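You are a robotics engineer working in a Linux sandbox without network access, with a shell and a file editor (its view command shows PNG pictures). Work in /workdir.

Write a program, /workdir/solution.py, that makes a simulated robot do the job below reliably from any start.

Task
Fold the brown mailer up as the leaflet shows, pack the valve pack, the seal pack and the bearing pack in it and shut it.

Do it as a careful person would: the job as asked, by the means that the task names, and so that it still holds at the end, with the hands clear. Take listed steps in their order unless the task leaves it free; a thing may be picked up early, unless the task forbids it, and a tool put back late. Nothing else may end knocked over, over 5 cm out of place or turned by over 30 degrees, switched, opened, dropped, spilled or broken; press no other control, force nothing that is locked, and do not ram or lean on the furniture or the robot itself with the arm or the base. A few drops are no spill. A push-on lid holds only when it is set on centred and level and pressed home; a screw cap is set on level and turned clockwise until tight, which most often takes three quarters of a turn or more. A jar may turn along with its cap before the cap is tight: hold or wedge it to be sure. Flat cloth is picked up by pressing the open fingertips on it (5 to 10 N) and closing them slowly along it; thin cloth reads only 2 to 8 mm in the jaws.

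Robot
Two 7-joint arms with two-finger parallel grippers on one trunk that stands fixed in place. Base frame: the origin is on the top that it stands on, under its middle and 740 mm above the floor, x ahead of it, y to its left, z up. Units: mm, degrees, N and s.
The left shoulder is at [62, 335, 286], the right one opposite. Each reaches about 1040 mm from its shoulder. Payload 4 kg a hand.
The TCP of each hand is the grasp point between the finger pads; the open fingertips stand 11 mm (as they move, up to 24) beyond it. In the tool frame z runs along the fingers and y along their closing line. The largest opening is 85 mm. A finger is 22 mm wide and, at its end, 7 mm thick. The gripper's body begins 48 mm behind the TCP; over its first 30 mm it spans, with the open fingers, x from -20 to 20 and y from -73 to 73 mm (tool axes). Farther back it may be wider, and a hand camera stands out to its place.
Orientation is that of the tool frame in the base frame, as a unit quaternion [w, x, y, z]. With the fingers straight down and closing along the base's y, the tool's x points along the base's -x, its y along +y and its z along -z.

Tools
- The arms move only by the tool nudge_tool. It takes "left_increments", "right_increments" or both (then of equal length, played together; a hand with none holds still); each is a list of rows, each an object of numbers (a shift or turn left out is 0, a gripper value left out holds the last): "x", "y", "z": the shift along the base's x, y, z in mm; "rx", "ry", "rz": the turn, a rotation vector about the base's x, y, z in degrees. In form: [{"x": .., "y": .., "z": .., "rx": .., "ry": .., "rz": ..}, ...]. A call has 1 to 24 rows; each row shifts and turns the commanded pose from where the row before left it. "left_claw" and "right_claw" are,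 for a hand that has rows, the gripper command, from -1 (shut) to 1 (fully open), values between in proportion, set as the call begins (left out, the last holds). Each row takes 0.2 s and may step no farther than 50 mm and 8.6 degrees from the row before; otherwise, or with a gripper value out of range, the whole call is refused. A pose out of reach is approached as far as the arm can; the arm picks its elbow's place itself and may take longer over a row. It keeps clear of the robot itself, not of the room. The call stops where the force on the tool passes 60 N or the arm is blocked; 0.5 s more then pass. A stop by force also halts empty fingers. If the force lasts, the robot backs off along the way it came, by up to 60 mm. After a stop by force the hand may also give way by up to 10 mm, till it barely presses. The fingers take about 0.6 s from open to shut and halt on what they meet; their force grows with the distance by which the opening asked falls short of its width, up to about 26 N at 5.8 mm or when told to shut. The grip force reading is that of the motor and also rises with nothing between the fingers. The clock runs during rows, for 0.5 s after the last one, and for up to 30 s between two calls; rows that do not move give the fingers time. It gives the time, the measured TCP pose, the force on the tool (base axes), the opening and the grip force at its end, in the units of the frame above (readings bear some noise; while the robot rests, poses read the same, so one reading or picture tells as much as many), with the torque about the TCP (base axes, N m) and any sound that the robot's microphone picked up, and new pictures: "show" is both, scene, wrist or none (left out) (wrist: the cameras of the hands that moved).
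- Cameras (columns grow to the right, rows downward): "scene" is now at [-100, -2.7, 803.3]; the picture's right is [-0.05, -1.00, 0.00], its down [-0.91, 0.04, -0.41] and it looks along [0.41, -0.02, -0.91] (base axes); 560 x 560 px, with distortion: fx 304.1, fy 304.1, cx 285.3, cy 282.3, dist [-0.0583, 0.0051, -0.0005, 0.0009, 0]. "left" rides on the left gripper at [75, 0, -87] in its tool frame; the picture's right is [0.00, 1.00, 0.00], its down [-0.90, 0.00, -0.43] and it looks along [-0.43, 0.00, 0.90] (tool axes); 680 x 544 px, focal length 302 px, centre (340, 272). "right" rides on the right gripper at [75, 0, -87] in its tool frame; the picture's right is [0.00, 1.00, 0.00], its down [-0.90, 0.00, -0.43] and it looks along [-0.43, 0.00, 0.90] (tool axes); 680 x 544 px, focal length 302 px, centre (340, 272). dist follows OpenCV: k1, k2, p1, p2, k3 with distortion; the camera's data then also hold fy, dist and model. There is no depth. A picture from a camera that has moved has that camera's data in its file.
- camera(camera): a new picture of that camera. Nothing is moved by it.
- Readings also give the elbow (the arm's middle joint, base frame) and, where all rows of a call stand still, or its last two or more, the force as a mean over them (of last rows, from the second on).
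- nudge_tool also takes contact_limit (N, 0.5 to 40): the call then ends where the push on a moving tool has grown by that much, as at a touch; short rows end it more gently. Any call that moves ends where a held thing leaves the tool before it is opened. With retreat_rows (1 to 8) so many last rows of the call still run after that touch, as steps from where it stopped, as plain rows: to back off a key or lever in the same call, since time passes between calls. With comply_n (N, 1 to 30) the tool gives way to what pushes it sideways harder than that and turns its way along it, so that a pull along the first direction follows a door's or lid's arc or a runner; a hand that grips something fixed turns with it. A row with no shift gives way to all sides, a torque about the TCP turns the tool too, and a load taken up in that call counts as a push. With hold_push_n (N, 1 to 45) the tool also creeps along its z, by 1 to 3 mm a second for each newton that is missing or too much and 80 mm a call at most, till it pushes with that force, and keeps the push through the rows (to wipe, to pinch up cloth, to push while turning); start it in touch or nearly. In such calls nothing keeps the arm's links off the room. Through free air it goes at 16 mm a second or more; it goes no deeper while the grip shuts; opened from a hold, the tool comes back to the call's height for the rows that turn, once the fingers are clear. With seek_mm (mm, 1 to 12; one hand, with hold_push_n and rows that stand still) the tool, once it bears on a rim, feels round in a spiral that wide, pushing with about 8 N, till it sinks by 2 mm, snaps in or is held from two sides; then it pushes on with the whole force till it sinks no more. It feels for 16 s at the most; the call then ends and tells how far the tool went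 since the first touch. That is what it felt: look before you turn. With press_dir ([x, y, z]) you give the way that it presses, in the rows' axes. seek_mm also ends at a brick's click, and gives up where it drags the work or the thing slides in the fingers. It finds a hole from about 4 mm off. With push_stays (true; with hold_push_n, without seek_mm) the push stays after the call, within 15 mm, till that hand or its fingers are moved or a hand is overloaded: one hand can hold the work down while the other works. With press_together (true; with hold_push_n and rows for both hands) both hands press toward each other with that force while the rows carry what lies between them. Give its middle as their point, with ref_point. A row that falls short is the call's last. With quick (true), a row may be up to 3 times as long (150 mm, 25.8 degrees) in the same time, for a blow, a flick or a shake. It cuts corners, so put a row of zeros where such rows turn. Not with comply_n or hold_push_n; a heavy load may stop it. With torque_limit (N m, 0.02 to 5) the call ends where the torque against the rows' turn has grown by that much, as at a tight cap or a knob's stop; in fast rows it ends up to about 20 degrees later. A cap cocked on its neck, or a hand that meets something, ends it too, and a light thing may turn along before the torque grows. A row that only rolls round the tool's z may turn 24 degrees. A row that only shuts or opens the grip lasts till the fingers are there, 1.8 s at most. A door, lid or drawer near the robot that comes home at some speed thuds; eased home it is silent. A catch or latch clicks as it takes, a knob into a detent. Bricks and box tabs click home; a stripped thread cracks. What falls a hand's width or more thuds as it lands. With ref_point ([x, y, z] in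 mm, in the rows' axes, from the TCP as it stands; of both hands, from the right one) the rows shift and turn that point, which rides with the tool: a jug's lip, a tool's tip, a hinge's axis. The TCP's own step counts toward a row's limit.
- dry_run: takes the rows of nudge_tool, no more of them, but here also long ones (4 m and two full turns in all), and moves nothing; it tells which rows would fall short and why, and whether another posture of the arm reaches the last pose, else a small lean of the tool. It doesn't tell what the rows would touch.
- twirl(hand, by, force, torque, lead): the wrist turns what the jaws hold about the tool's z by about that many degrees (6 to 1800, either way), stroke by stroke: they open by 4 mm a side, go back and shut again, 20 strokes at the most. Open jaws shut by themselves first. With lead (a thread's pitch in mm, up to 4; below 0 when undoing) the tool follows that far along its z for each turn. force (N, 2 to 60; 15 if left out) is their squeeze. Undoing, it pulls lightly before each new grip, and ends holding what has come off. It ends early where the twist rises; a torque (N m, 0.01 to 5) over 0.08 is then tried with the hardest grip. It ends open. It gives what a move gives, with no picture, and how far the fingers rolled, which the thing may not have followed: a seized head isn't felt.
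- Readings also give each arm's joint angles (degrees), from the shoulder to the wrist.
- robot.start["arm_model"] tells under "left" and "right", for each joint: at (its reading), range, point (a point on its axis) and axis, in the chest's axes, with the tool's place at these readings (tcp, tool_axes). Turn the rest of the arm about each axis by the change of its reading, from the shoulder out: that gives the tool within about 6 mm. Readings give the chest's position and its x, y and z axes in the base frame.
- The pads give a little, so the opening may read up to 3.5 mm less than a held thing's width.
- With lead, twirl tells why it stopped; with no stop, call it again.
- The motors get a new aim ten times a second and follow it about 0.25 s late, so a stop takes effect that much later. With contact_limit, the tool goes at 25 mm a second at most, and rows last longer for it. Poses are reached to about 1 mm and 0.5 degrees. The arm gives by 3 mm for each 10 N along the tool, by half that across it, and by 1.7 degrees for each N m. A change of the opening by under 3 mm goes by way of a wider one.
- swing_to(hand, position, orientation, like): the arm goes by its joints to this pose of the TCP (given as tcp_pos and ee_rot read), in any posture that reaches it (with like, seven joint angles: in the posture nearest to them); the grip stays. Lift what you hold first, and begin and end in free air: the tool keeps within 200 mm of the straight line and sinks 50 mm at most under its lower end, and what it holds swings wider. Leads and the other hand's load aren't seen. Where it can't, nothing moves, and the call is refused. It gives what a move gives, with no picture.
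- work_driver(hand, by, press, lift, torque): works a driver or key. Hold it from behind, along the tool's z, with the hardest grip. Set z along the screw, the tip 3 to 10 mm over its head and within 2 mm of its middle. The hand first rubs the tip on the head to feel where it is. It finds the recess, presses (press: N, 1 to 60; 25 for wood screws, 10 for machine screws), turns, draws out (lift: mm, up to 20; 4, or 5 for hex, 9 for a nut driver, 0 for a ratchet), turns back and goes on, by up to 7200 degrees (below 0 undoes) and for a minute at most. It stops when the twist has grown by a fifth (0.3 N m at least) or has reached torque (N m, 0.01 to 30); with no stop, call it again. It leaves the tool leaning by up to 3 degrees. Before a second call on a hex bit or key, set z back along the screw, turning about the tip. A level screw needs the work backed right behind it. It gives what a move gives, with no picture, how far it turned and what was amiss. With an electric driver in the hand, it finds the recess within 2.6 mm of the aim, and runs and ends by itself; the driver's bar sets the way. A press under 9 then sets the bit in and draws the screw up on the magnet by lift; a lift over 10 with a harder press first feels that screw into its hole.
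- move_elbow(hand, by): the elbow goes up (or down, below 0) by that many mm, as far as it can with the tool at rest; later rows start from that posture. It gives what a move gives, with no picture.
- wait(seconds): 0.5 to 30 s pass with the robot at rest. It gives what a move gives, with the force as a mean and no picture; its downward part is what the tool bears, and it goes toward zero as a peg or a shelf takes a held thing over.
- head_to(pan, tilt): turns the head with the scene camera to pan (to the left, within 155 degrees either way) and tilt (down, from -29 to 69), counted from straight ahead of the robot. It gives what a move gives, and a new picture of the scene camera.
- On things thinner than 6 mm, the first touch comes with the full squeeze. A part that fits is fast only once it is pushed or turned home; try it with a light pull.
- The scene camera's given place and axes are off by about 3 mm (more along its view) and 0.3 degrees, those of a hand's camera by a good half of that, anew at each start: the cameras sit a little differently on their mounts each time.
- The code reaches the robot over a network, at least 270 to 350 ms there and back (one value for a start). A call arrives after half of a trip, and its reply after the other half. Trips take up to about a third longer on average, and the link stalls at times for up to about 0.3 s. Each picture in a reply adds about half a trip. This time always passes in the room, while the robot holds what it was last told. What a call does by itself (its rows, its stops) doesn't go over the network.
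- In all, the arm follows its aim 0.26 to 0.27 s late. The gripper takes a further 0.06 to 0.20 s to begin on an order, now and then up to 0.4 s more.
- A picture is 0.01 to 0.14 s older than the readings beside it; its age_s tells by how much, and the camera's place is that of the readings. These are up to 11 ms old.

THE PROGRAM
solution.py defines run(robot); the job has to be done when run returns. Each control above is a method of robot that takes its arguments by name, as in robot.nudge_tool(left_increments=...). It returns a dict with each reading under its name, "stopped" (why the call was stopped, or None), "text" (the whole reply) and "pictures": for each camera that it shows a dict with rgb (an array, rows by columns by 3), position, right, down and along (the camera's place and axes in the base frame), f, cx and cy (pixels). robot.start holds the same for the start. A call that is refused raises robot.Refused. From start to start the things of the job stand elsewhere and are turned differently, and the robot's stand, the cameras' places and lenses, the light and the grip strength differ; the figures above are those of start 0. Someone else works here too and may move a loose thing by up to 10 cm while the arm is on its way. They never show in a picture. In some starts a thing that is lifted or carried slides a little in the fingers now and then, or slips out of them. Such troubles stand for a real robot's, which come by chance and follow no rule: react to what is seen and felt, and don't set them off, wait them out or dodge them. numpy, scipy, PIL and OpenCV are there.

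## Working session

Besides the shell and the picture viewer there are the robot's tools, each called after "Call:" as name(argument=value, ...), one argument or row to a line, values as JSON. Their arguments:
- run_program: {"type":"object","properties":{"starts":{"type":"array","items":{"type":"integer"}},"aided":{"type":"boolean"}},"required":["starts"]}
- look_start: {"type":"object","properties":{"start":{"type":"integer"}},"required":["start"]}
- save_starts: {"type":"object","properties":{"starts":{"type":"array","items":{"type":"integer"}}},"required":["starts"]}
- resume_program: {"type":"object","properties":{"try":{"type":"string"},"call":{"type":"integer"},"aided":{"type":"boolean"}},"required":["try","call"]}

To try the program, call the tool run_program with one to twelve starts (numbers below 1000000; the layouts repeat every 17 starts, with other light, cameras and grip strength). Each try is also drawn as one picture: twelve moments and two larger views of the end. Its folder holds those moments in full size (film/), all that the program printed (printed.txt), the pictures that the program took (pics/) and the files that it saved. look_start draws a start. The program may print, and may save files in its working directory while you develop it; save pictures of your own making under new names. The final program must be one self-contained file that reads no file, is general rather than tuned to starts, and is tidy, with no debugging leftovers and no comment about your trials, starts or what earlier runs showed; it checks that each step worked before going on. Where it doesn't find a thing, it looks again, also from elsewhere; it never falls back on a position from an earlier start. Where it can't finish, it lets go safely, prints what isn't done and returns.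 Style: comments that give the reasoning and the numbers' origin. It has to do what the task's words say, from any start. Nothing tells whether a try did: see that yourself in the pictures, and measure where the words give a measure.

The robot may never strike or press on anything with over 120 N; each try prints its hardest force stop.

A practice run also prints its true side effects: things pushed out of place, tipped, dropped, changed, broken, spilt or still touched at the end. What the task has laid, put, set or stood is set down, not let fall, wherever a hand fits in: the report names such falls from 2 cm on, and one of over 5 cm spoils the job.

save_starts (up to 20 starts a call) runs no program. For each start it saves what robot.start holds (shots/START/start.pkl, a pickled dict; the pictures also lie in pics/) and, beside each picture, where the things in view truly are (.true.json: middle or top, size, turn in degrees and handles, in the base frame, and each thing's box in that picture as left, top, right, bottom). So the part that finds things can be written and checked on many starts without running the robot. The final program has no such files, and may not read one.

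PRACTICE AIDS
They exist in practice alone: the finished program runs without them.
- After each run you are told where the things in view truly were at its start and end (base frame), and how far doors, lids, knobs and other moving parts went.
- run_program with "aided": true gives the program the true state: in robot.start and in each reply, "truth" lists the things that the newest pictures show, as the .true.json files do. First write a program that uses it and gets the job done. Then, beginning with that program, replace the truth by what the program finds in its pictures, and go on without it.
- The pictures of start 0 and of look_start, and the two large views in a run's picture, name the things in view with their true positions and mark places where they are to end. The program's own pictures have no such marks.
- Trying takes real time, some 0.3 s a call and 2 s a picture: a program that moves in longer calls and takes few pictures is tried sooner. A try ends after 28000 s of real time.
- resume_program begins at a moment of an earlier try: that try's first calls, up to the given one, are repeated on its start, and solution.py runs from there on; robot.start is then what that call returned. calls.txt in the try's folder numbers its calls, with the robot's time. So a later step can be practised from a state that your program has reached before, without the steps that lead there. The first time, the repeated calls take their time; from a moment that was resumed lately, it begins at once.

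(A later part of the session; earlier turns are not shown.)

```bash
cd /workdir/dev; cat plans.py
```

```text
# ------------------------------------------------------------------- plans
# Each way of doing a step is a Plan: hand poses in the mailer frame. A step
# offers many, with different leans and rolls of the hand, so that one of them
# suits an arm wherever the mailer lies.

Plan = collections.namedtuple("Plan", "poses opening cost push jaws newtons", defaults=(0, 0, None, (), 0))

CAMERAS = (-V, V, U, -U)
GRIP_JAWS = 30.0
END = np.array([0, 0, TIP])
# The shut fingers end 22 by 15 mm; 6 mm farther up they are 26 mm thick.
FINGERTIP = np.array([(x, s * y, z) for y, z in ((7.5, 0), (13, -6)) for x in (-PAD_X, PAD_X) for s in (1, -1)])


def lean(out=0, back=0, camera=-V):
    """Tool axes of a hand that points down, its body leaning toward +u (out) and +v (back)."""
    return turn(U, -back) @ turn(V, out) @ frame(-W, camera)


def put(point, axes, part=END):
    """The TCP pose that puts a part of the tool on a point."""
    return np.asarray(point, float) - axes @ part, axes


def standing(point, axes):
    """The shut fingers with their lowest corner at the point's height."""
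    return put(np.asarray(point, float) - (FINGERTIP @ axes.T)[:, 2].min() * W, axes)


def against(box, panel, flat, axes):
    """The shut hand laid on a panel's outer face, its tip at that point of the blank or as near as it gets."""
    normal = -box.panel(panel)[0][:, 2]
    pose = put(box.on(panel, (*flat, 0)) + (FINGERTIP @ axes.T @ -normal).max() * normal, axes)
    face = box.on(panel, PANEL_POINTS[panel]) + HINGE_W * normal
    return shifted(pose, hand_overlap(pose, 0, face, normal) * normal)


def fingers_first(pose, box, panel, within=38):
    """Whether the fingertips, and not the hand's body, bear on the panel."""
    axes, shift = box.panel(panel)
    return (shift - pose[0] - pose[1] @ END) @ axes[:, 2] < within


def backed_off(pose, cloud, way, margin, opening=0):
    """The pose shifted along a way till it is clear of the cloud."""
    while hand_gap(pose, opening, cloud) < margin:
        pose = shifted(pose, 8 * way)
    return pose


def clears(poses, opening, clouds, margin=3.0):
    return all(hand_gap(p, opening, c) > margin for p, c in zip(poses, clouds))


def above_table(poses, opening, least=7.0):
    return all(hand_corners(p, opening)[:, 2].min() > least for p in poses)


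def prising(box, panel, edge, push, axes, bite, bent):
    """A flat panel prised up by its 3 mm edge to 115 degrees, from where it springs back to about 58.

    The first pose just touches the edge. The finger is then aimed a bite into
    it (the arm gives, 1.8 N a mm across the tool and 3.3 along it), so that
    friction carries the edge along the arc that bent(angle) gives."""
    corners = FINGERTIP[:4] @ axes.T
    lead = corners @ (push - 3 * W)
    part = END + FINGERTIP[:4][lead > lead.max() - 0.5].mean(0)
    edge = np.array([*edge, 0.0])
    poses = [put(edge + W, axes, part), put(edge - 0.5 * push - 0.5 * W, axes, part)]
    poses += [put(edge + bite * push - 0.5 * W, axes, part)] * 2
    for angle in (2.5, 6, 11, 18, 26, 35, 45, 56, 67, 79, 91, 103, 115):
        point = box.folded(bent(angle)).on(panel, edge + bite * (1 - angle / 250) * push)
        poses.append(put(point - 0.5 * W, axes, part))
    return poses + [shifted(poses[-1], 14 * W - 22 * push)]


def holds(states, places):
    """Ways to press the card on the table that stay clear of its raised parts in all these states."""
    cloud = np.vstack([state.points() for state in states])
    cloud = cloud[cloud[:, 2] > 6]
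    plans = []
    for place, (out, back), camera in itertools.product(
            places, [(0, 0), (12, 0), (-12, 0), (0, 12), (0, -12), (22, 0), (-22, 0), (0, 22), (0, -22), (0, -36)], CAMERAS):
        pose = standing((*place, CARD), lean(out, back, camera))
        poses = [shifted(pose, 12 * W), shifted(pose, W)]
        if clears(poses, 0, [cloud] * 2, 2):
            cost = np.hypot(*np.subtract(place, places[0])) / 50 + np.hypot(out, back) / 6
            plans.append(Plan(poses, 0, cost, jaws=(0, 0), newtons=38))
    return plans


def side_folds(s, outer, roll):
    """Of the two creases beside the wall's top, the one next to the inner wall gives first."""
    return {("outer", s): outer, ("top", s): max(roll - 100, 0) * 9 / 8, ("inner", s): min(roll, 100) - max(roll - 100, 0) / 8}


# The four panels with a free edge that are short enough to be prised up:
# (way to the edge, its distance from the floor's middle, places along it).
# The places avoid the front wall's thumb notch and the inner walls' tabs.
ENDS = {"front": (-V, FRONT_V, (30, -30, 65, -65)), "tuck": (V, TUCK_V, (0, 35, -35, 60, -60)),
        ("inner", 1): (U, INNER_U, (0,)), ("inner", -1): (-U, INNER_U, (0,))}


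def bent(panel, angle):
    return side_folds(panel[1], 0, angle) if panel[0] == "inner" else {panel: angle}


def prisings(box, panel):
    """An end panel prised up, the narrow side of the fingers to its edge."""
    way, far, places = ENDS[panel]
    along = np.cross(way, W)
    plans = []
    for at, tilt, camera in itertools.product(places, (0, 15, -15, 28, -28), (way, -way)):
        axes = turn(way, tilt) @ frame(-W, camera)
        poses = prising(box, panel, (far * way + at * along)[:2], -way, axes, 8, functools.partial(bent, panel))
        plans.append(Plan(poses, 0, abs(at) / 20 + abs(tilt) / 6, -way))
    return plans


def grips(states, panel, tilts=(0, 15, -15, 30, -30)):
    """An end panel held between the pads, 33 mm deep, through these states; the first pose is the approach."""
    way, far, places = ENDS[panel]
    along = np.cross(way, W)
    clouds = [state.points(without=[panel]) for state in states]
    plans = []
    for at, tilt, camera in itertools.product(places, tilts, (along, -along)):
        grip = put((far - 33) * way + at * along + HINGE_W * W, turn(W, tilt) @ frame(-way, camera))
        poses = [state.carry(panel, grip) for state in states]
        if clears(poses, 0, clouds) and above_table(poses[:1], GRIP_JAWS, 3):
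            poses = [states[0].local(state.place(pose)) for state, pose in zip(states, poses)]
            plans.append(Plan([drawn(poses[0], 50), *poses], GRIP_JAWS, abs(at) / 20 + abs(tilt) / 6))
    return plans


def wall_pushes(box):
    """The front wall pushed from outside to 141 degrees, from where it springs back to about 80."""
    states = [box.folded({"front": a}) for a in (box.folds["front"], *range(63, 142, 13), 115, 92, 76)]
    plans = []
    for u, out, back, camera in itertools.product((35, -35, 70, -70), (0, 14, -14, 28, -28), (-10, -24), CAMERAS):
        poses = [against(state, "front", (u, -FLOOR_V - 47), lean(out, back, camera)) for state in states]
        if above_table(poses, 0) and fingers_first(poses[0], states[0], "front"):
            poses = [shifted(poses[0], -20 * V), *poses, shifted(poses[-1], -25 * V)]
            plans.append(Plan(poses, 0, abs(out) / 6 + abs(u) / 25 + 2 * abs(camera[0])))
    return plans


def sweeps(box, flap, angles, places, leans):
    """A flap swept round by the shut fingers. Leans are (out, back) at the start and at the end, and their cost."""
    s = flap[1]
    states = [box.folded({flap: a}) for a in angles]
    clouds = [state.points(without=[flap]) for state in states]
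    plans = []
    for (first, last, cost), camera in itertools.product(leans, CAMERAS):
        poses = []
        for state, place, cloud, share in zip(states, places, clouds, np.clip(np.maximum.accumulate(angles) / 110, 0, 1)):
            out, back = np.add(first, share * np.subtract(last, first))
            poses.append(against(state, flap, place, lean(s * out, back, camera)))
            if hand_gap(poses[-1], 0, cloud) < 1 or not fingers_first(poses[-1], state, flap):
                break
        else:
            if above_table(poses, 0):
                plans.append(Plan(poses, 0, cost))
    return plans


def ear_sweeps(box, name, s):
    """An ear swept to 150 degrees, from where it springs back to about 80.

    The finger starts at the ear's end, clear of the lid's wing, and ends low
    down, where it has little leverage on the wall."""
    k = 1 if name == "back ear" else -1
    angles = np.array([box.folds[name, s] - 7, *range(10, 151, 20), 120, 90, 66])
    places = np.column_stack([s * (WALL_U + np.interp(angles, (0, 20, 60), (61, 56, 46))),
                              k * (FLOOR_V + np.interp(angles, (20, 110), (37, 24)))])
    leans = [((out, first), (late, last), abs(out - 15) / 10 + abs(first - last) / 8 + abs(last) / 8)
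             for out, late in [(0, 0), (12, 12), (24, 12), (36, 24)]
             for first, last in [(0, 0), (-12, -12), (-24, -24), (12, 12), (12 * k, 0), (0, -14)]]
    return sweeps(box, (name, s), angles, places, leans)


def wing_sweeps(box, s):
    """A wing of the upright lid swept to 152 degrees; held there, it springs back to nearly a right angle."""
    angles = np.array([box.folds["wing", s] - 16, *range(12, 153, 20), 120, 90, 66])
    leans = [((out, first), (late, last), abs(out - 15) / 10 + abs(first - last) / 12)
             for out, late in [(0, 0), (15, 15), (30, 30), (15, 30), (30, 15)]
             for first, last in [(0, -20), (0, -35), (-12, -25), (-12, -40), (12, -20)]]
    return sweeps(box, ("wing", s), angles, [(s * (LID_U + 41), BACK_V + 90)] * len(angles), leans)


def ear_holds(box, s):
    """Both long walls drawn upright and the box held down, by two fingertips on the top edges of this side's ears.

    The ears stand 5 mm too high for the roll while the walls lean out, and
    friction locks them there. They are also carried inward, so that the press
    falls inside the floor's edge and the box cannot tip."""
    goal = {"front": 93, "back": 93, ("front ear", s): 112, ("back ear", s): 112}
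    plans = []
    for out, camera in itertools.product((0, -10, 10), (U, -U)):
        poses, jaws = [], []
        for share, press in ((0, -13), (0, 5), (0.35, 5), (0.7, 5), (0.95, 5)):
            state = box.folded({n: box.folds[n] + share * (a - box.folds[n]) for n, a in goal.items()})
            front, back = (state.on((n, s), (s * 151, k * 120, HINGE_W)) for n, k in (("front ear", -1), ("back ear", 1)))
            jaws.append(min(back[1] - front[1] - PAD_T, 85))
            tips = (front + back) / 2 + (abs(front - back)[2] / 2 - press) * W
            poses.append(put(tips, lean(s * out, 0, camera), reach(jaws[-1]) * W))
        if clears(poses[:1], jaws[0], [box.points(without=[("front ear", s), ("back ear", s)])], 0):
            plans.append(Plan(poses, jaws[0], abs(out) / 6, jaws=jaws, newtons=11))
    return plans


ROLL_JAWS = (44.0, 30.0, 18.0, 9.3)
SANDWICH_U = 104.85


def rolls(box, s):
    """An inner wall rolled over: the upper finger bends it in, then the jaws close over both walls.

    The hand ends leaning along the wall, so that the edge of its palm can press the wall's top."""
    plans = []
    for first, last in itertools.product((-8, -16, -28), (-36, -40)):
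        def astride(jaws, half, back):
            """Both fingertips on the V of the upright outer wall and the inner wall."""
            leg = (jaws / 2 - 3.15 - HINGE_W * cos(half)) / sin(half) if half else 50
            top = np.array([s * (FLOOR_U - 3.15 * cos(half)), 0, 65.2 + 3.15 * sin(half)])
            axes = turn(V, s * half) @ lean(0, back, -V)
            point = top + (leg * cos(half) - HINGE_W * sin(half)) * lean(s * half)[:, 2]
            return put(point - (8 + 0.8 * (back - first)) * V, axes, reach(jaws) * W)

        wide = ROLL_JAWS[0]
        poses = [shifted(astride(wide, 45, first), (s * u, 0, w)) for u, w in ((117, 23), (82, 28), (52, 31), (34, 28), (20, 21), (8, 11))]
        poses += [astride(wide, half, back) for half, back in zip((45, 38, 32, 27, 24, 22), np.linspace(first, last, 6))]
        poses += [astride(jaws, np.degrees(np.arcsin(max(jaws / 2 - 4.65, 0) / 46)).round(1), last) for jaws in ROLL_JAWS[1:]]
        lid = box.points(without=[n for n in PANELS if n not in ("lid", "tuck", ("wing", s))])
        if clears(poses, wide, [lid] * len(poses)) and above_table(poses, wide, 4):
            plans.append(Plan(poses, wide, abs(first + 8) / 6 + abs(last + 36) / 3))
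    return plans


def tuck_holds(box):
    """The upright lid held by its tuck flap and pressed down, so that the box stays put."""
    return [Plan([*plan.poses, plan.poses[-1]], GRIP_JAWS, plan.cost, jaws=(GRIP_JAWS, GRIP_JAWS, 0), newtons=12)
            for plan in grips([box], "tuck")]


RIM_W, RIM_JAWS = 66.7, 62.0


def rim_holds():
    """The box pressed down by two fingertips on the outer edge of a side wall's top, beside the lid's way."""
    plans = []
    for s, v, out in itertools.product((1, -1), (14, -10), (13, 20)):
        pose = put((s * 102, v, RIM_W + 7 * sin(out)), lean(s * out, 0, s * U), (-PAD_X, 0, reach(RIM_JAWS)))
        plans.append(Plan([shifted(pose, 14 * W), shifted(pose, W)], RIM_JAWS, out / 2 - v / 10, jaws=(RIM_JAWS,) * 2, newtons=32))
    return plans


SHUT_JAWS, TUCK_TOUCH = 42.0, 37.0


def shuttings(box, bend):
    """The lid shut with its corner between the open fingers: one bends the tuck flap in, the other presses the lid.

    The flap has to be past 103 degrees to get behind the front wall; the arm's
    give costs some 12 more. Then the hand rocks back over the second finger."""
    lid, tuck = box.folds["lid"], box.folds["tuck"]
    way = [(lid - 8, tuck), *zip(np.linspace(lid + 3, max(lid + 6, 40), 5), np.linspace(tuck + 6, tuck + 18, 5)),
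           (45, 87), (49, 105), (53, bend), (62, bend), (70, bend)]
    half, tips = SHUT_JAWS / 2, reach(SHUT_JAWS)
    plans = []
    for u, out, most, camera in itertools.product((0, 30, -30), (0, 12, -12), (10, -2), (U, -U)):
        poses = []
        for lid, tuck in way:
            state = box.folded({"lid": lid, "tuck": tuck})
            back = 90 - lid - np.degrees(np.arcsin(TUCK_TOUCH * sin(tuck) / SHUT_JAWS))
            axes = turn(U, -min(back, most)) @ lean(out, 0, camera)
            side = np.sign(axes[1, 1])
            ends = np.array([(x, -side * (half + y), tips) for x in (-PAD_X, PAD_X) for y in (0, PAD_T)])
            normal = state.panel("tuck")[0][:, 2]
            depth = ends @ axes.T @ normal
            point = state.on("tuck", (u, LID_V + TUCK_TOUCH, 0)) - (depth.max() - depth[::2].mean()) * normal
            poses.append(put(point, axes, ends[::2].mean(0)))
        for lid, from_corner, back in ((72, 36, -14), (76, 26, 4), (81, 24, 8), (86, 24, 6), (90, 24, 3)):
            point = box.folded({"lid": lid}).on("lid", (u, LID_V - from_corner, -PAD_X * sin(abs(out))))
            poses.append(put(point, turn(U, -back) @ lean(out, 0, camera), (0, side * half, tips)))
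        cost = abs(u) / 20 + abs(out) / 3 + (10 - most) / 6
        plans.append(Plan([shifted(poses[0], 15 * W + 10 * V), *poses], SHUT_JAWS, cost))
    return plans


# ------------------------------------------------------------------- steps
# A Step: the ways of doing it, the ways of holding the mailer meanwhile, and
# the folds that it should leave. A crease that was bent to some angle springs
# back by 0.45 of it and 3 degrees more, and by 8 less after 10 s there.

Step = collections.namedtuple("Step", "plans holds folds")


def side_holds(s, states):
    return holds(states, [(-45 * s, -10), (0, -10), (-70 * s, -10), (-45 * s, 20)])


def prising_up(box, panel):
    if panel == "front":
        holding = holds([box.folded({"front": 100})], [(u, v) for v in (35, 52) for u in (30, -30, 70, -70)])
    else:
        holding = side_holds(panel[1], [box.folded(side_folds(panel[1], 90, 135))])
    return Step(prisings(box, panel), holding, bent(panel, 58))


# Straight stretches of the flat blank's edge on the +u side, each with the way to push it.
EDGES = [((215, 61.7), -V), ((215, -61.7), V), ((WING_U, 210), -U), ((92.5, 283), -U), ((167.3, -96), -U), ((124, -126), V)]


def swung(box, pivot, angle):
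    """The mailer turned about one of its points."""
    about = box.to_base((*pivot, 0))
    return box.moved(*(about + turn(W, angle) @ (box.origin - about))[:2], box.yaw + angle)


def swinging(box, pivot, angle):
    """The flat blank turned about a finger that presses it lightly, by another that pushes its edge."""
    states = [swung(box, pivot, a) for a in np.linspace(0, angle, 1 + abs(angle) // 5)]
    plans = []
    for (edge, push), s, tilt, side in itertools.product(EDGES, (1, -1), (0, 18, -18), (1, -1)):
        edge, push = np.array([s * edge[0], edge[1], 0]), push * (s, 1, 1)
        if np.cross(edge - (*pivot, 0), push)[2] * np.sign(angle) > 130:
            pose = standing(edge - PAD_X * push, turn(push, tilt) @ frame(-W, side * push))
            poses = [box.local(state.place(pose)) for state in states]
            clear = states[-1].place(shifted(pose, 15 * W - 8 * push))
            plans.append(Plan([shifted(pose, 15 * W - 8 * push), shifted(pose, -8 * push), *poses, box.local(clear)], 0, abs(tilt) / 6))
    return Step(plans, [hold._replace(newtons=7) for hold in holds([box], [pivot])], {})


MIDDLE = np.array([0, 70.0, 0])


def towed(box, goal, bow=(0, 0), long_way=False):
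    """States on the way to the goal's place: the blank turns about its middle, which follows a bow."""
    spin = wrap(goal.yaw - box.yaw)
    start = np.array([*box.to_base(MIDDLE)[:2], box.yaw])
    way = np.array([*(goal.to_base(MIDDLE)[:2] - start[:2]), spin - 360 * np.sign(spin) * long_way])
    count = max(1, (np.hypot(*way[:2]) + 2 * np.hypot(*bow)) / 25, abs(way[2]) / 5)
    places = [start + t * way + 4 * t * (1 - t) * np.array([*bow, 0]) for t in np.linspace(0, 1, int(np.ceil(count)) + 1)]
    return [box.moved(*((x, y) - turn(W, yaw)[:2] @ MIDDLE), yaw) for x, y, yaw in places]


# The front wall in hand is carried at 80 degrees. Before it is let go it is bent
# to 112 anew, so that it rests at about 58 for the next finger to get behind it.
CARRIED, LEFT_OFF, CARRY_JAWS = 80, (88, 96, 104, 112, 96, 80, 68), 60.0
TIP_UP, TIP_OVER = range(10, 101, 10), (107, 114, 121, 128, 135, 141)
TIP_BACK = (130, 120, 105, 90, 76, 62, 48, 36, 24, 12, 0)


def front_grips(box, states=()):
    """Grips on the front wall: the approach, the carrying pose, the poses of letting go, then those for these states."""
    carried = [box.folded({"front": a}) for a in (CARRIED, *LEFT_OFF)]
    return [plan._replace(opening=CARRY_JAWS) for plan in grips([*carried, *states], "front")]


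def tipping_states(box):
    """The floor tipped over the lid and laid back with the back wall standing.

    The front wall is opened out meanwhile, so that the hand that holds it need hardly turn."""
    angles = [(a, a) for a in (*TIP_UP, *TIP_OVER)] + [(a, max(a, 76)) for a in TIP_BACK]
    return [box.folded({"floor": a, "back": back, "lid": 0, "front": CARRIED - 0.84 * a}) for a, back in angles]


def tipping(box):
    """The back wall carries too much card to be prised up, so the floor is bent up from it instead."""
    states = tipping_states(box)
    holding = holds(states[len(TIP_UP) - 3:len(TIP_UP)], [(u, v) for v in (115, 150) for u in (45, -45, 80, -80)])
    return Step(front_grips(box, states), [hold._replace(newtons=20) for hold in holding], {"back": 72, "lid": -5})


def overfolding(box):
    holding = holds([box.folded({"front": 141})], [(u, v) for v in (15, 30) for u in (45, -45, 75, -75)])
    return Step(wall_pushes(box), holding, {"front": 80})


def ear_folding(box, ear):
    return Step(ear_sweeps(box, *ear), side_holds(ear[1], [box.folded({ear: a}) for a in (120, 150)]), {ear: 80})


ROLL_LEFT = 18


def outer_lifting(box, s):
    """The outer wall lifted by the inner one, which hangs on it."""
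    roll = box.folds["top", s] + box.folds["inner", s]
    states = [box.folded(side_folds(s, a, np.interp(a, (45, 96), (roll, ROLL_LEFT)))) for a in (*range(8, 97, 8), 80, 65, 50)]
    return Step(grips([box, *states], ("inner", s)), side_holds(s, [box.folded(side_folds(s, 90, 135))]), side_folds(s, 50, 48))


def rolling(box, s):
    """The first side that is rolled locks both long walls upright; till then the other hand keeps them so."""
    if box.folds["top", -s] < 45:
        holding = ear_holds(box, -s)
    else:
        holding = side_holds(s, [box.folded(side_folds(s, 90, a)) for a in (90, 135)])
    locked = dict.fromkeys(["front", "back", ("front ear", s), ("back ear", s)], 90)
    return Step(rolls(box.folded({"back": 92}), s), holding, locked | side_folds(s, 90, 180))


def wing_folding(box, s):
    return Step(wing_sweeps(box, s), tuck_holds(box), {("wing", s): 86})


def tuck_folding(box):
    """The hand that bends the tuck flap draws the lid back meanwhile, to have room to turn."""
    tucks, lids = (*range(10, 111, 10), 90, 70, 55), (*np.linspace(-2, -22, 11), -18, -14, -10)
    states = [box.folded({"tuck": max(tuck, box.folds["tuck"]), "lid": lid}) for tuck, lid in zip(tucks, lids)]
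    return Step(grips([box, *states], "tuck", (0, 20, -20, 40, -40, 55, -55)), rim_holds(), {"tuck": 55, "lid": -5})


def shutting(box):
    return Step(shuttings(box, 120), rim_holds(), {"lid": 93, "tuck": 86})


EARS = [(name, s) for s in (1, -1) for name in ("back ear", "front ear")]


def rehearsal():
    """The steps that are done at the work place, each with the mailer as it should be before it."""
    box = Mailer(0, 0, 0, {"front": 58, "back": 72, "lid": -5})
    for step, *part in [(overfolding,), *((ear_folding, ear) for ear in EARS),
                        (prising_up, ("inner", 1)), (outer_lifting, 1), (prising_up, ("inner", -1)), (outer_lifting, -1),
                        (rolling, 1), (rolling, -1), (wing_folding, 1), (wing_folding, -1), (tuck_folding,), (shutting,)]:
        step = step(box, *part)
        yield box, step
        box = box.folded(step.folds)


# ------------------------------------------------------- moving the packs
# Pack frame: origin under its middle, x along it, z up.

# Place along the box and the hand's lean there. The knuckles are wider than the
# room beside the side walls, so the outer two packs are set down on their inner
# edge; the narrowest goes between them last.
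BERTHS = {"valve pack": (-58, 20), "seal pack": (57, -20), "bearing pack": (-1, 0)}


def berth(box, name, width):
    """The pose of a pack as it touches the box's floor."""
    u, tilt = BERTHS[name]
    edge = np.sign(tilt) * width / 2 * U
    return box.place((edge - turn(V, tilt) @ edge + (u, -3, CARD), turn(V, tilt) @ turn(W, 90)))


def grasps(pack):
    """Ways to grip a pack across its width, as poses in its own frame."""
    _, width, height = pack.size
    return [Plan([put((0, 0, max(height - 11, 1 + PAD_X * sin(abs(tilt)))), turn(V, tilt) @ frame(-W, camera), reach(width) * W)],
                 width + 26, abs(tilt) / 3) for tilt in (0, 15, -15, 30, -30, 45, -45) for camera in (U, -U)]


def within(outer, pose):
    """A pose that is given in the frame of another, in the base frame."""
    return outer[0] + outer[1] @ pose[0], outer[1] @ pose[1]
```

```bash
cd /workdir/dev; cat place.py
```

```text
# ---------------------------------------------------------------- choosing

WRIST = 20
Pairing = collections.namedtuple("Pairing", "score hand plan hold", defaults=[None])
Tow = collections.namedtuple("Tow", "grip way aside")


def twist(plan, hold):
    """Cost of pushing past the holding finger: the blank turns under it at about 0.9 N m."""
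    if plan.push is None:
        return 0
    bite = (plan.poses[2][0] - plan.poses[0][0]) @ plan.push
    lever = np.cross(plan.poses[0][0] - hold.poses[-1][0], plan.push)[2]
    return (1.8 * bite * lever / 200) ** 2


class Chooser:
    """Picks the plans that the arms can follow in this room, and the places on the table where they can."""

    def __init__(self, rig, room):
        self.rig, self.room = rig, room
        flat = Mailer(0, 0, 0)
        self.prising, self.tipping = prising_up(flat, "front"), tipping(flat)
        self.grips = [Pairing(0, hand, plan) for plan in front_grips(flat.folded({"back": 76})) for hand in HANDS]

    def ranked(self, hand, plans, paths):
        """(score, plan, balls) for the plans whose stacked paths this arm can follow, best first."""
        if not plans:
            return []
        arm = self.rig.arms[hand]
        room, balls = self.rig.survey(hand, paths, plans[0].opening)
        room = np.minimum(room.min(1), 30)
        way = np.abs(arm.joints((paths[0][:, 0], paths[1][:, 0])) - arm.joints(self.rig.aim[hand])).max(1)
        score = room - [plan.cost for plan in plans] - way / 40
        return [(score[k], plans[k], balls[k]) for k in np.argsort(-score) if room[k] > 0]

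    def pairings(self, step, box, held=lambda hand, hold: False, shared=slice(None)):
        """The ways in which one arm works while the other holds (through the shared part of the plan), best first."""
        # A press beyond the table's edge would tip the mailer.
        holding = [hold for hold in step.holds if self.room.table.inside(box.to_base(hold.poses[-1][0])) > 12]
        if not (step.plans and holding):
            return []
        paths, rests = placed(box, [plan.poses for plan in step.plans]), placed(box, [hold.poses[-1:] for hold in holding])
        found = []
        for hand in HANDS:
            helps = self.ranked(OTHER[hand], holding, rests)
            if not helps:
                continue
            still = np.array([balls[0] for *_, balls in helps])
            for score, plan, balls in self.ranked(hand, step.plans, paths)[:12]:
                gaps = ball_gap(still, balls[shared][::-2])
                # Crossed wrists can trap each other between the card and the post.
                crossed = (still[:, WRIST, 1] - balls[shared][:, WRIST, 1].mean()) * (1 if hand == "left" else -1)
                options = [Pairing(score + own - 30 + min(g - 25, 0) + 12 * held(OTHER[hand], hold) - twist(plan, hold)
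                                   - max(c + 30, 0) / 6, hand, plan, hold)
                           for (own, hold, _), g, c in zip(helps, gaps, crossed) if g > 2]
                found += sorted(options, key=lambda option: -option.score)[:1]
        return sorted(found, key=lambda option: -option.score)

    def card_gap(self, states):
        """Least distance from the card to the fixed things. Flat, it slides under the post and the arms' feet."""
        points = np.vstack([state.to_base(state.points()[::5]) for state in states])
        raised = points[points[:, 2] > 15]
        feet = cdist(raised[:, :2], [arm.shoulder[:2] for arm in self.rig.arms.values()]) - 55
        return min(self.room.gap(points).min(), post_gap(raised).min(initial=99), feet.min(initial=99))

    def can_slide(self, way):
        """Whether the card stays well on the table and keeps clear, or as clear as it starts."""
        return (all(self.room.table.inside(state.to_base(MIDDLE)) > 25 for state in way)
                and self.card_gap(way[1:]) > min(self.card_gap(way[:1]) - 1, 8))

    def work_places(self):
        """Places for the folding, easiest first, as a rehearsal finds; the search grows less choosy as it goes on.

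        Both arms reach all sides best with the lid toward the robot, 345 mm out."""
        steps = list(rehearsal())
        shapes, found = [box for box, _ in steps[::4]], []
        pressed = [(u, v, 0) for u in (-FLOOR_U, FLOOR_U) for v in (-20, FLOOR_V)]
        places = sorted(itertools.product(range(285, 426, 20), range(-320, 321, 40), range(42, 139, 12)),
                        key=lambda place: np.linalg.norm(np.subtract(place, (345, 0, 90)) * (2, 1, 3)))
        places = (place for place in places if self.room.table.inside(Mailer(*place).to_base(pressed)).min() > 0
                  and self.card_gap([shape.moved(*place) for shape in shapes]) > 8)
        least = 250
        for count, place in enumerate(places):
            loss = 0
            for k, (box, step) in enumerate(steps):
                loss += min((max(20 - way.score, 0) ** 2 / 20 for way in self.pairings(step, box.moved(*place))), default=np.inf)
                if loss > least:
                    steps.insert(0, steps.pop(k))
                    break
            else:
                least = loss
                found.insert(0, Mailer(*place))
            if least < 12 + count / 5:
                break
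        return found

    def tips(self, box):
        """Pairings for tipping the floor here; the holding hand leaves when the floor stands upright."""
        held = slice(2 + len(LEFT_OFF), 2 + len(LEFT_OFF) + len(TIP_UP))
        return [way for way in self.pairings(self.tipping, box, shared=held) if way.score > 0]

    def tipping_places(self, work):
        """Places for tipping the floor, nearest first: the lid, rising with it, has to miss the post."""
        states = tipping_states(work)[-7:]
        places = [Mailer(*work.to_base((u, v, 0))[:2], work.yaw + spin)
                  for u in range(-280, 281, 35) for v in range(-90, 121, 15) for spin in range(-75, 76, 15)]
        for box in sorted(places, key=lambda box: apart(box, work)):
            way = [state.moved(box.x, box.y, box.yaw) for state in states]
            if (self.room.table.inside(box.to_base([(-FLOOR_U, 50, 0), (FLOOR_U, 50, 0)])).min() > 10
                    and self.card_gap(way[1:3]) > 10 and self.card_gap(way) > 10
                    and self.tips(box) and self.tow(way[-1], work, self.grips)):
                yield box

    def tow(self, box, goal, grips):
        """The first way found of drawing the blank to the goal by its front wall with one of these grips."""
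        bows = [(0, 0)] + [far * heading(deg)[:2] for far in (50, 110) for deg in range(0, 360, 45)]
        for bow, long_way in itertools.product(bows, (False, True)[:1 + (abs(wrap(goal.yaw - box.yaw)) > 140)]):
            way, options = towed(box.folded({"front": CARRIED}), goal, bow, long_way), []
            for grip in grips if self.can_slide(way) else []:
                approach, carrying, *leaving = grip.plan.poses[:2 + len(LEFT_OFF)]
                path = [box.place(approach), *(state.place(carrying) for state in way), *map(goal.place, leaving)]
                for score, _, balls in self.ranked(grip.hand, [grip.plan], tuple(part[None] for part in stack(path))):
                    options.append((score + grip.score, score, grip, balls))
            for _, score, grip, balls in sorted(options, key=lambda option: -option[0]):
                aside = self.rig.parked(OTHER[grip.hand], balls)
                if aside and score > 0:
                    return Tow(grip, way, aside)

    def direct_way(self, box, goal):
        """The states of a tow to the goal, if the front wall is up or can be prised up here."""
        if box.folds["front"] < 40:
            lifted = [box.folded({"front": a}) for a in (40, 80, 115)]
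            if self.card_gap(lifted) < min(self.card_gap([box]) - 1, 4) or not self.pairings(self.prising, box):
                return None
        tow = self.tow(box, goal, self.grips)
        return tow and tow.way

    def swing(self, box, goal):
        """(pivot, angle, states) for a turn of the flat blank after which it can be towed, or at least lies nearer."""
        pivots = [(u, v) for u in (-80, 0, 80) for v in (-40, 30, 100, 170, 235)] + [(u, 0) for u in (-205, -145, 145, 205)]
        turns = []
        for pivot, sense in itertools.product(pivots, (1, -1)):
            way = [box]
            for angle in range(10 * sense, 151 * sense, 10 * sense):
                way = way + [swung(box, pivot, angle)]
                if not self.can_slide([box, way[-1]]):
                    break
                turns.append((pivot, angle, way))
        nearer = None
        for pivot, angle, way in sorted(turns, key=lambda item: apart(item[2][-1], goal))[:150]:
            onward = self.direct_way(way[-1], goal)
            if (onward or not nearer) and any(option.score > 0 for option in self.pairings(swinging(box, pivot, angle), box)):
                if onward:
                    return pivot, angle, way + onward
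                nearer = pivot, angle, way
        return nearer

    def carries(self, pack, targets, box):
        """(hand, grasp, target) for the ways of moving a pack to one of these poses, best first."""
        walls, options = box.to_base(box.points(without=["floor"])), []
        for hand, grasp, (rank, target) in itertools.product(HANDS, grasps(pack), enumerate(targets)):
            take, down = within(pack.pose(), grasp.poses[0]), within(target, grasp.poses[0])
            paths = [stack([shifted(pose, 85 * W), pose]) for pose in (take, down)]
            room = min(self.rig.survey(hand, path, grasp.opening)[0].min() for path in paths)
            if room > 0 and hand_gap(down, pack.size[1] + 10, walls) > -1 and hand_gap(take, grasp.opening, walls) > -1:
                joints = [self.rig.arms[hand].joints(pose) for pose in (take, down)]
                options.append((min(room, 30) - grasp.cost - abs(joints[0] - joints[1]).max() / 20 - rank, hand, grasp, target))
        return [option[1:] for option in sorted(options, key=lambda option: -option[0])]

    def spare_places(self, pack, taken):
        """Poses on the table, near the pack and well clear of the taken cells, where a hand can grip it upright."""
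        places = MAP[::8, ::8].reshape(-1, 2)
        places = places[(self.room.table.inside(places) > 70) & (read(cv2.distanceTransform(1 - taken, cv2.DIST_L2, 5), places) * CELL > 60)]
        found = []
        for x, y in sorted(places, key=lambda place: np.hypot(*(place - pack[:2]))):
            for hand, arm in self.rig.arms.items():
                out = unit((x, y, 0) - arm.shoulder * (1, 1, 0))
                pose = np.array([x, y, 0]), frame(W, out)
                if self.rig.survey(hand, stack([put(pose[0] + w * W, frame(-W, out)) for w in (90, 8)]), 70)[0].min() > 25:
                    found.append(pose)
            if len(found) > 9:
                break
        return found


def apart(one, other):
    """How far the floor's farthest corner is from where it is in the other state."""
    corners = CORNERS * (FLOOR_U, FLOOR_V, 0)
    return np.linalg.norm(one.to_base(corners) - other.to_base(corners), axis=1).max()


def placed(box, paths):
    """Paths of equal length in the mailer frame as stacked poses in the base frame."""
    return box.place(tuple(map(np.array, zip(*map(stack, paths)))))
```

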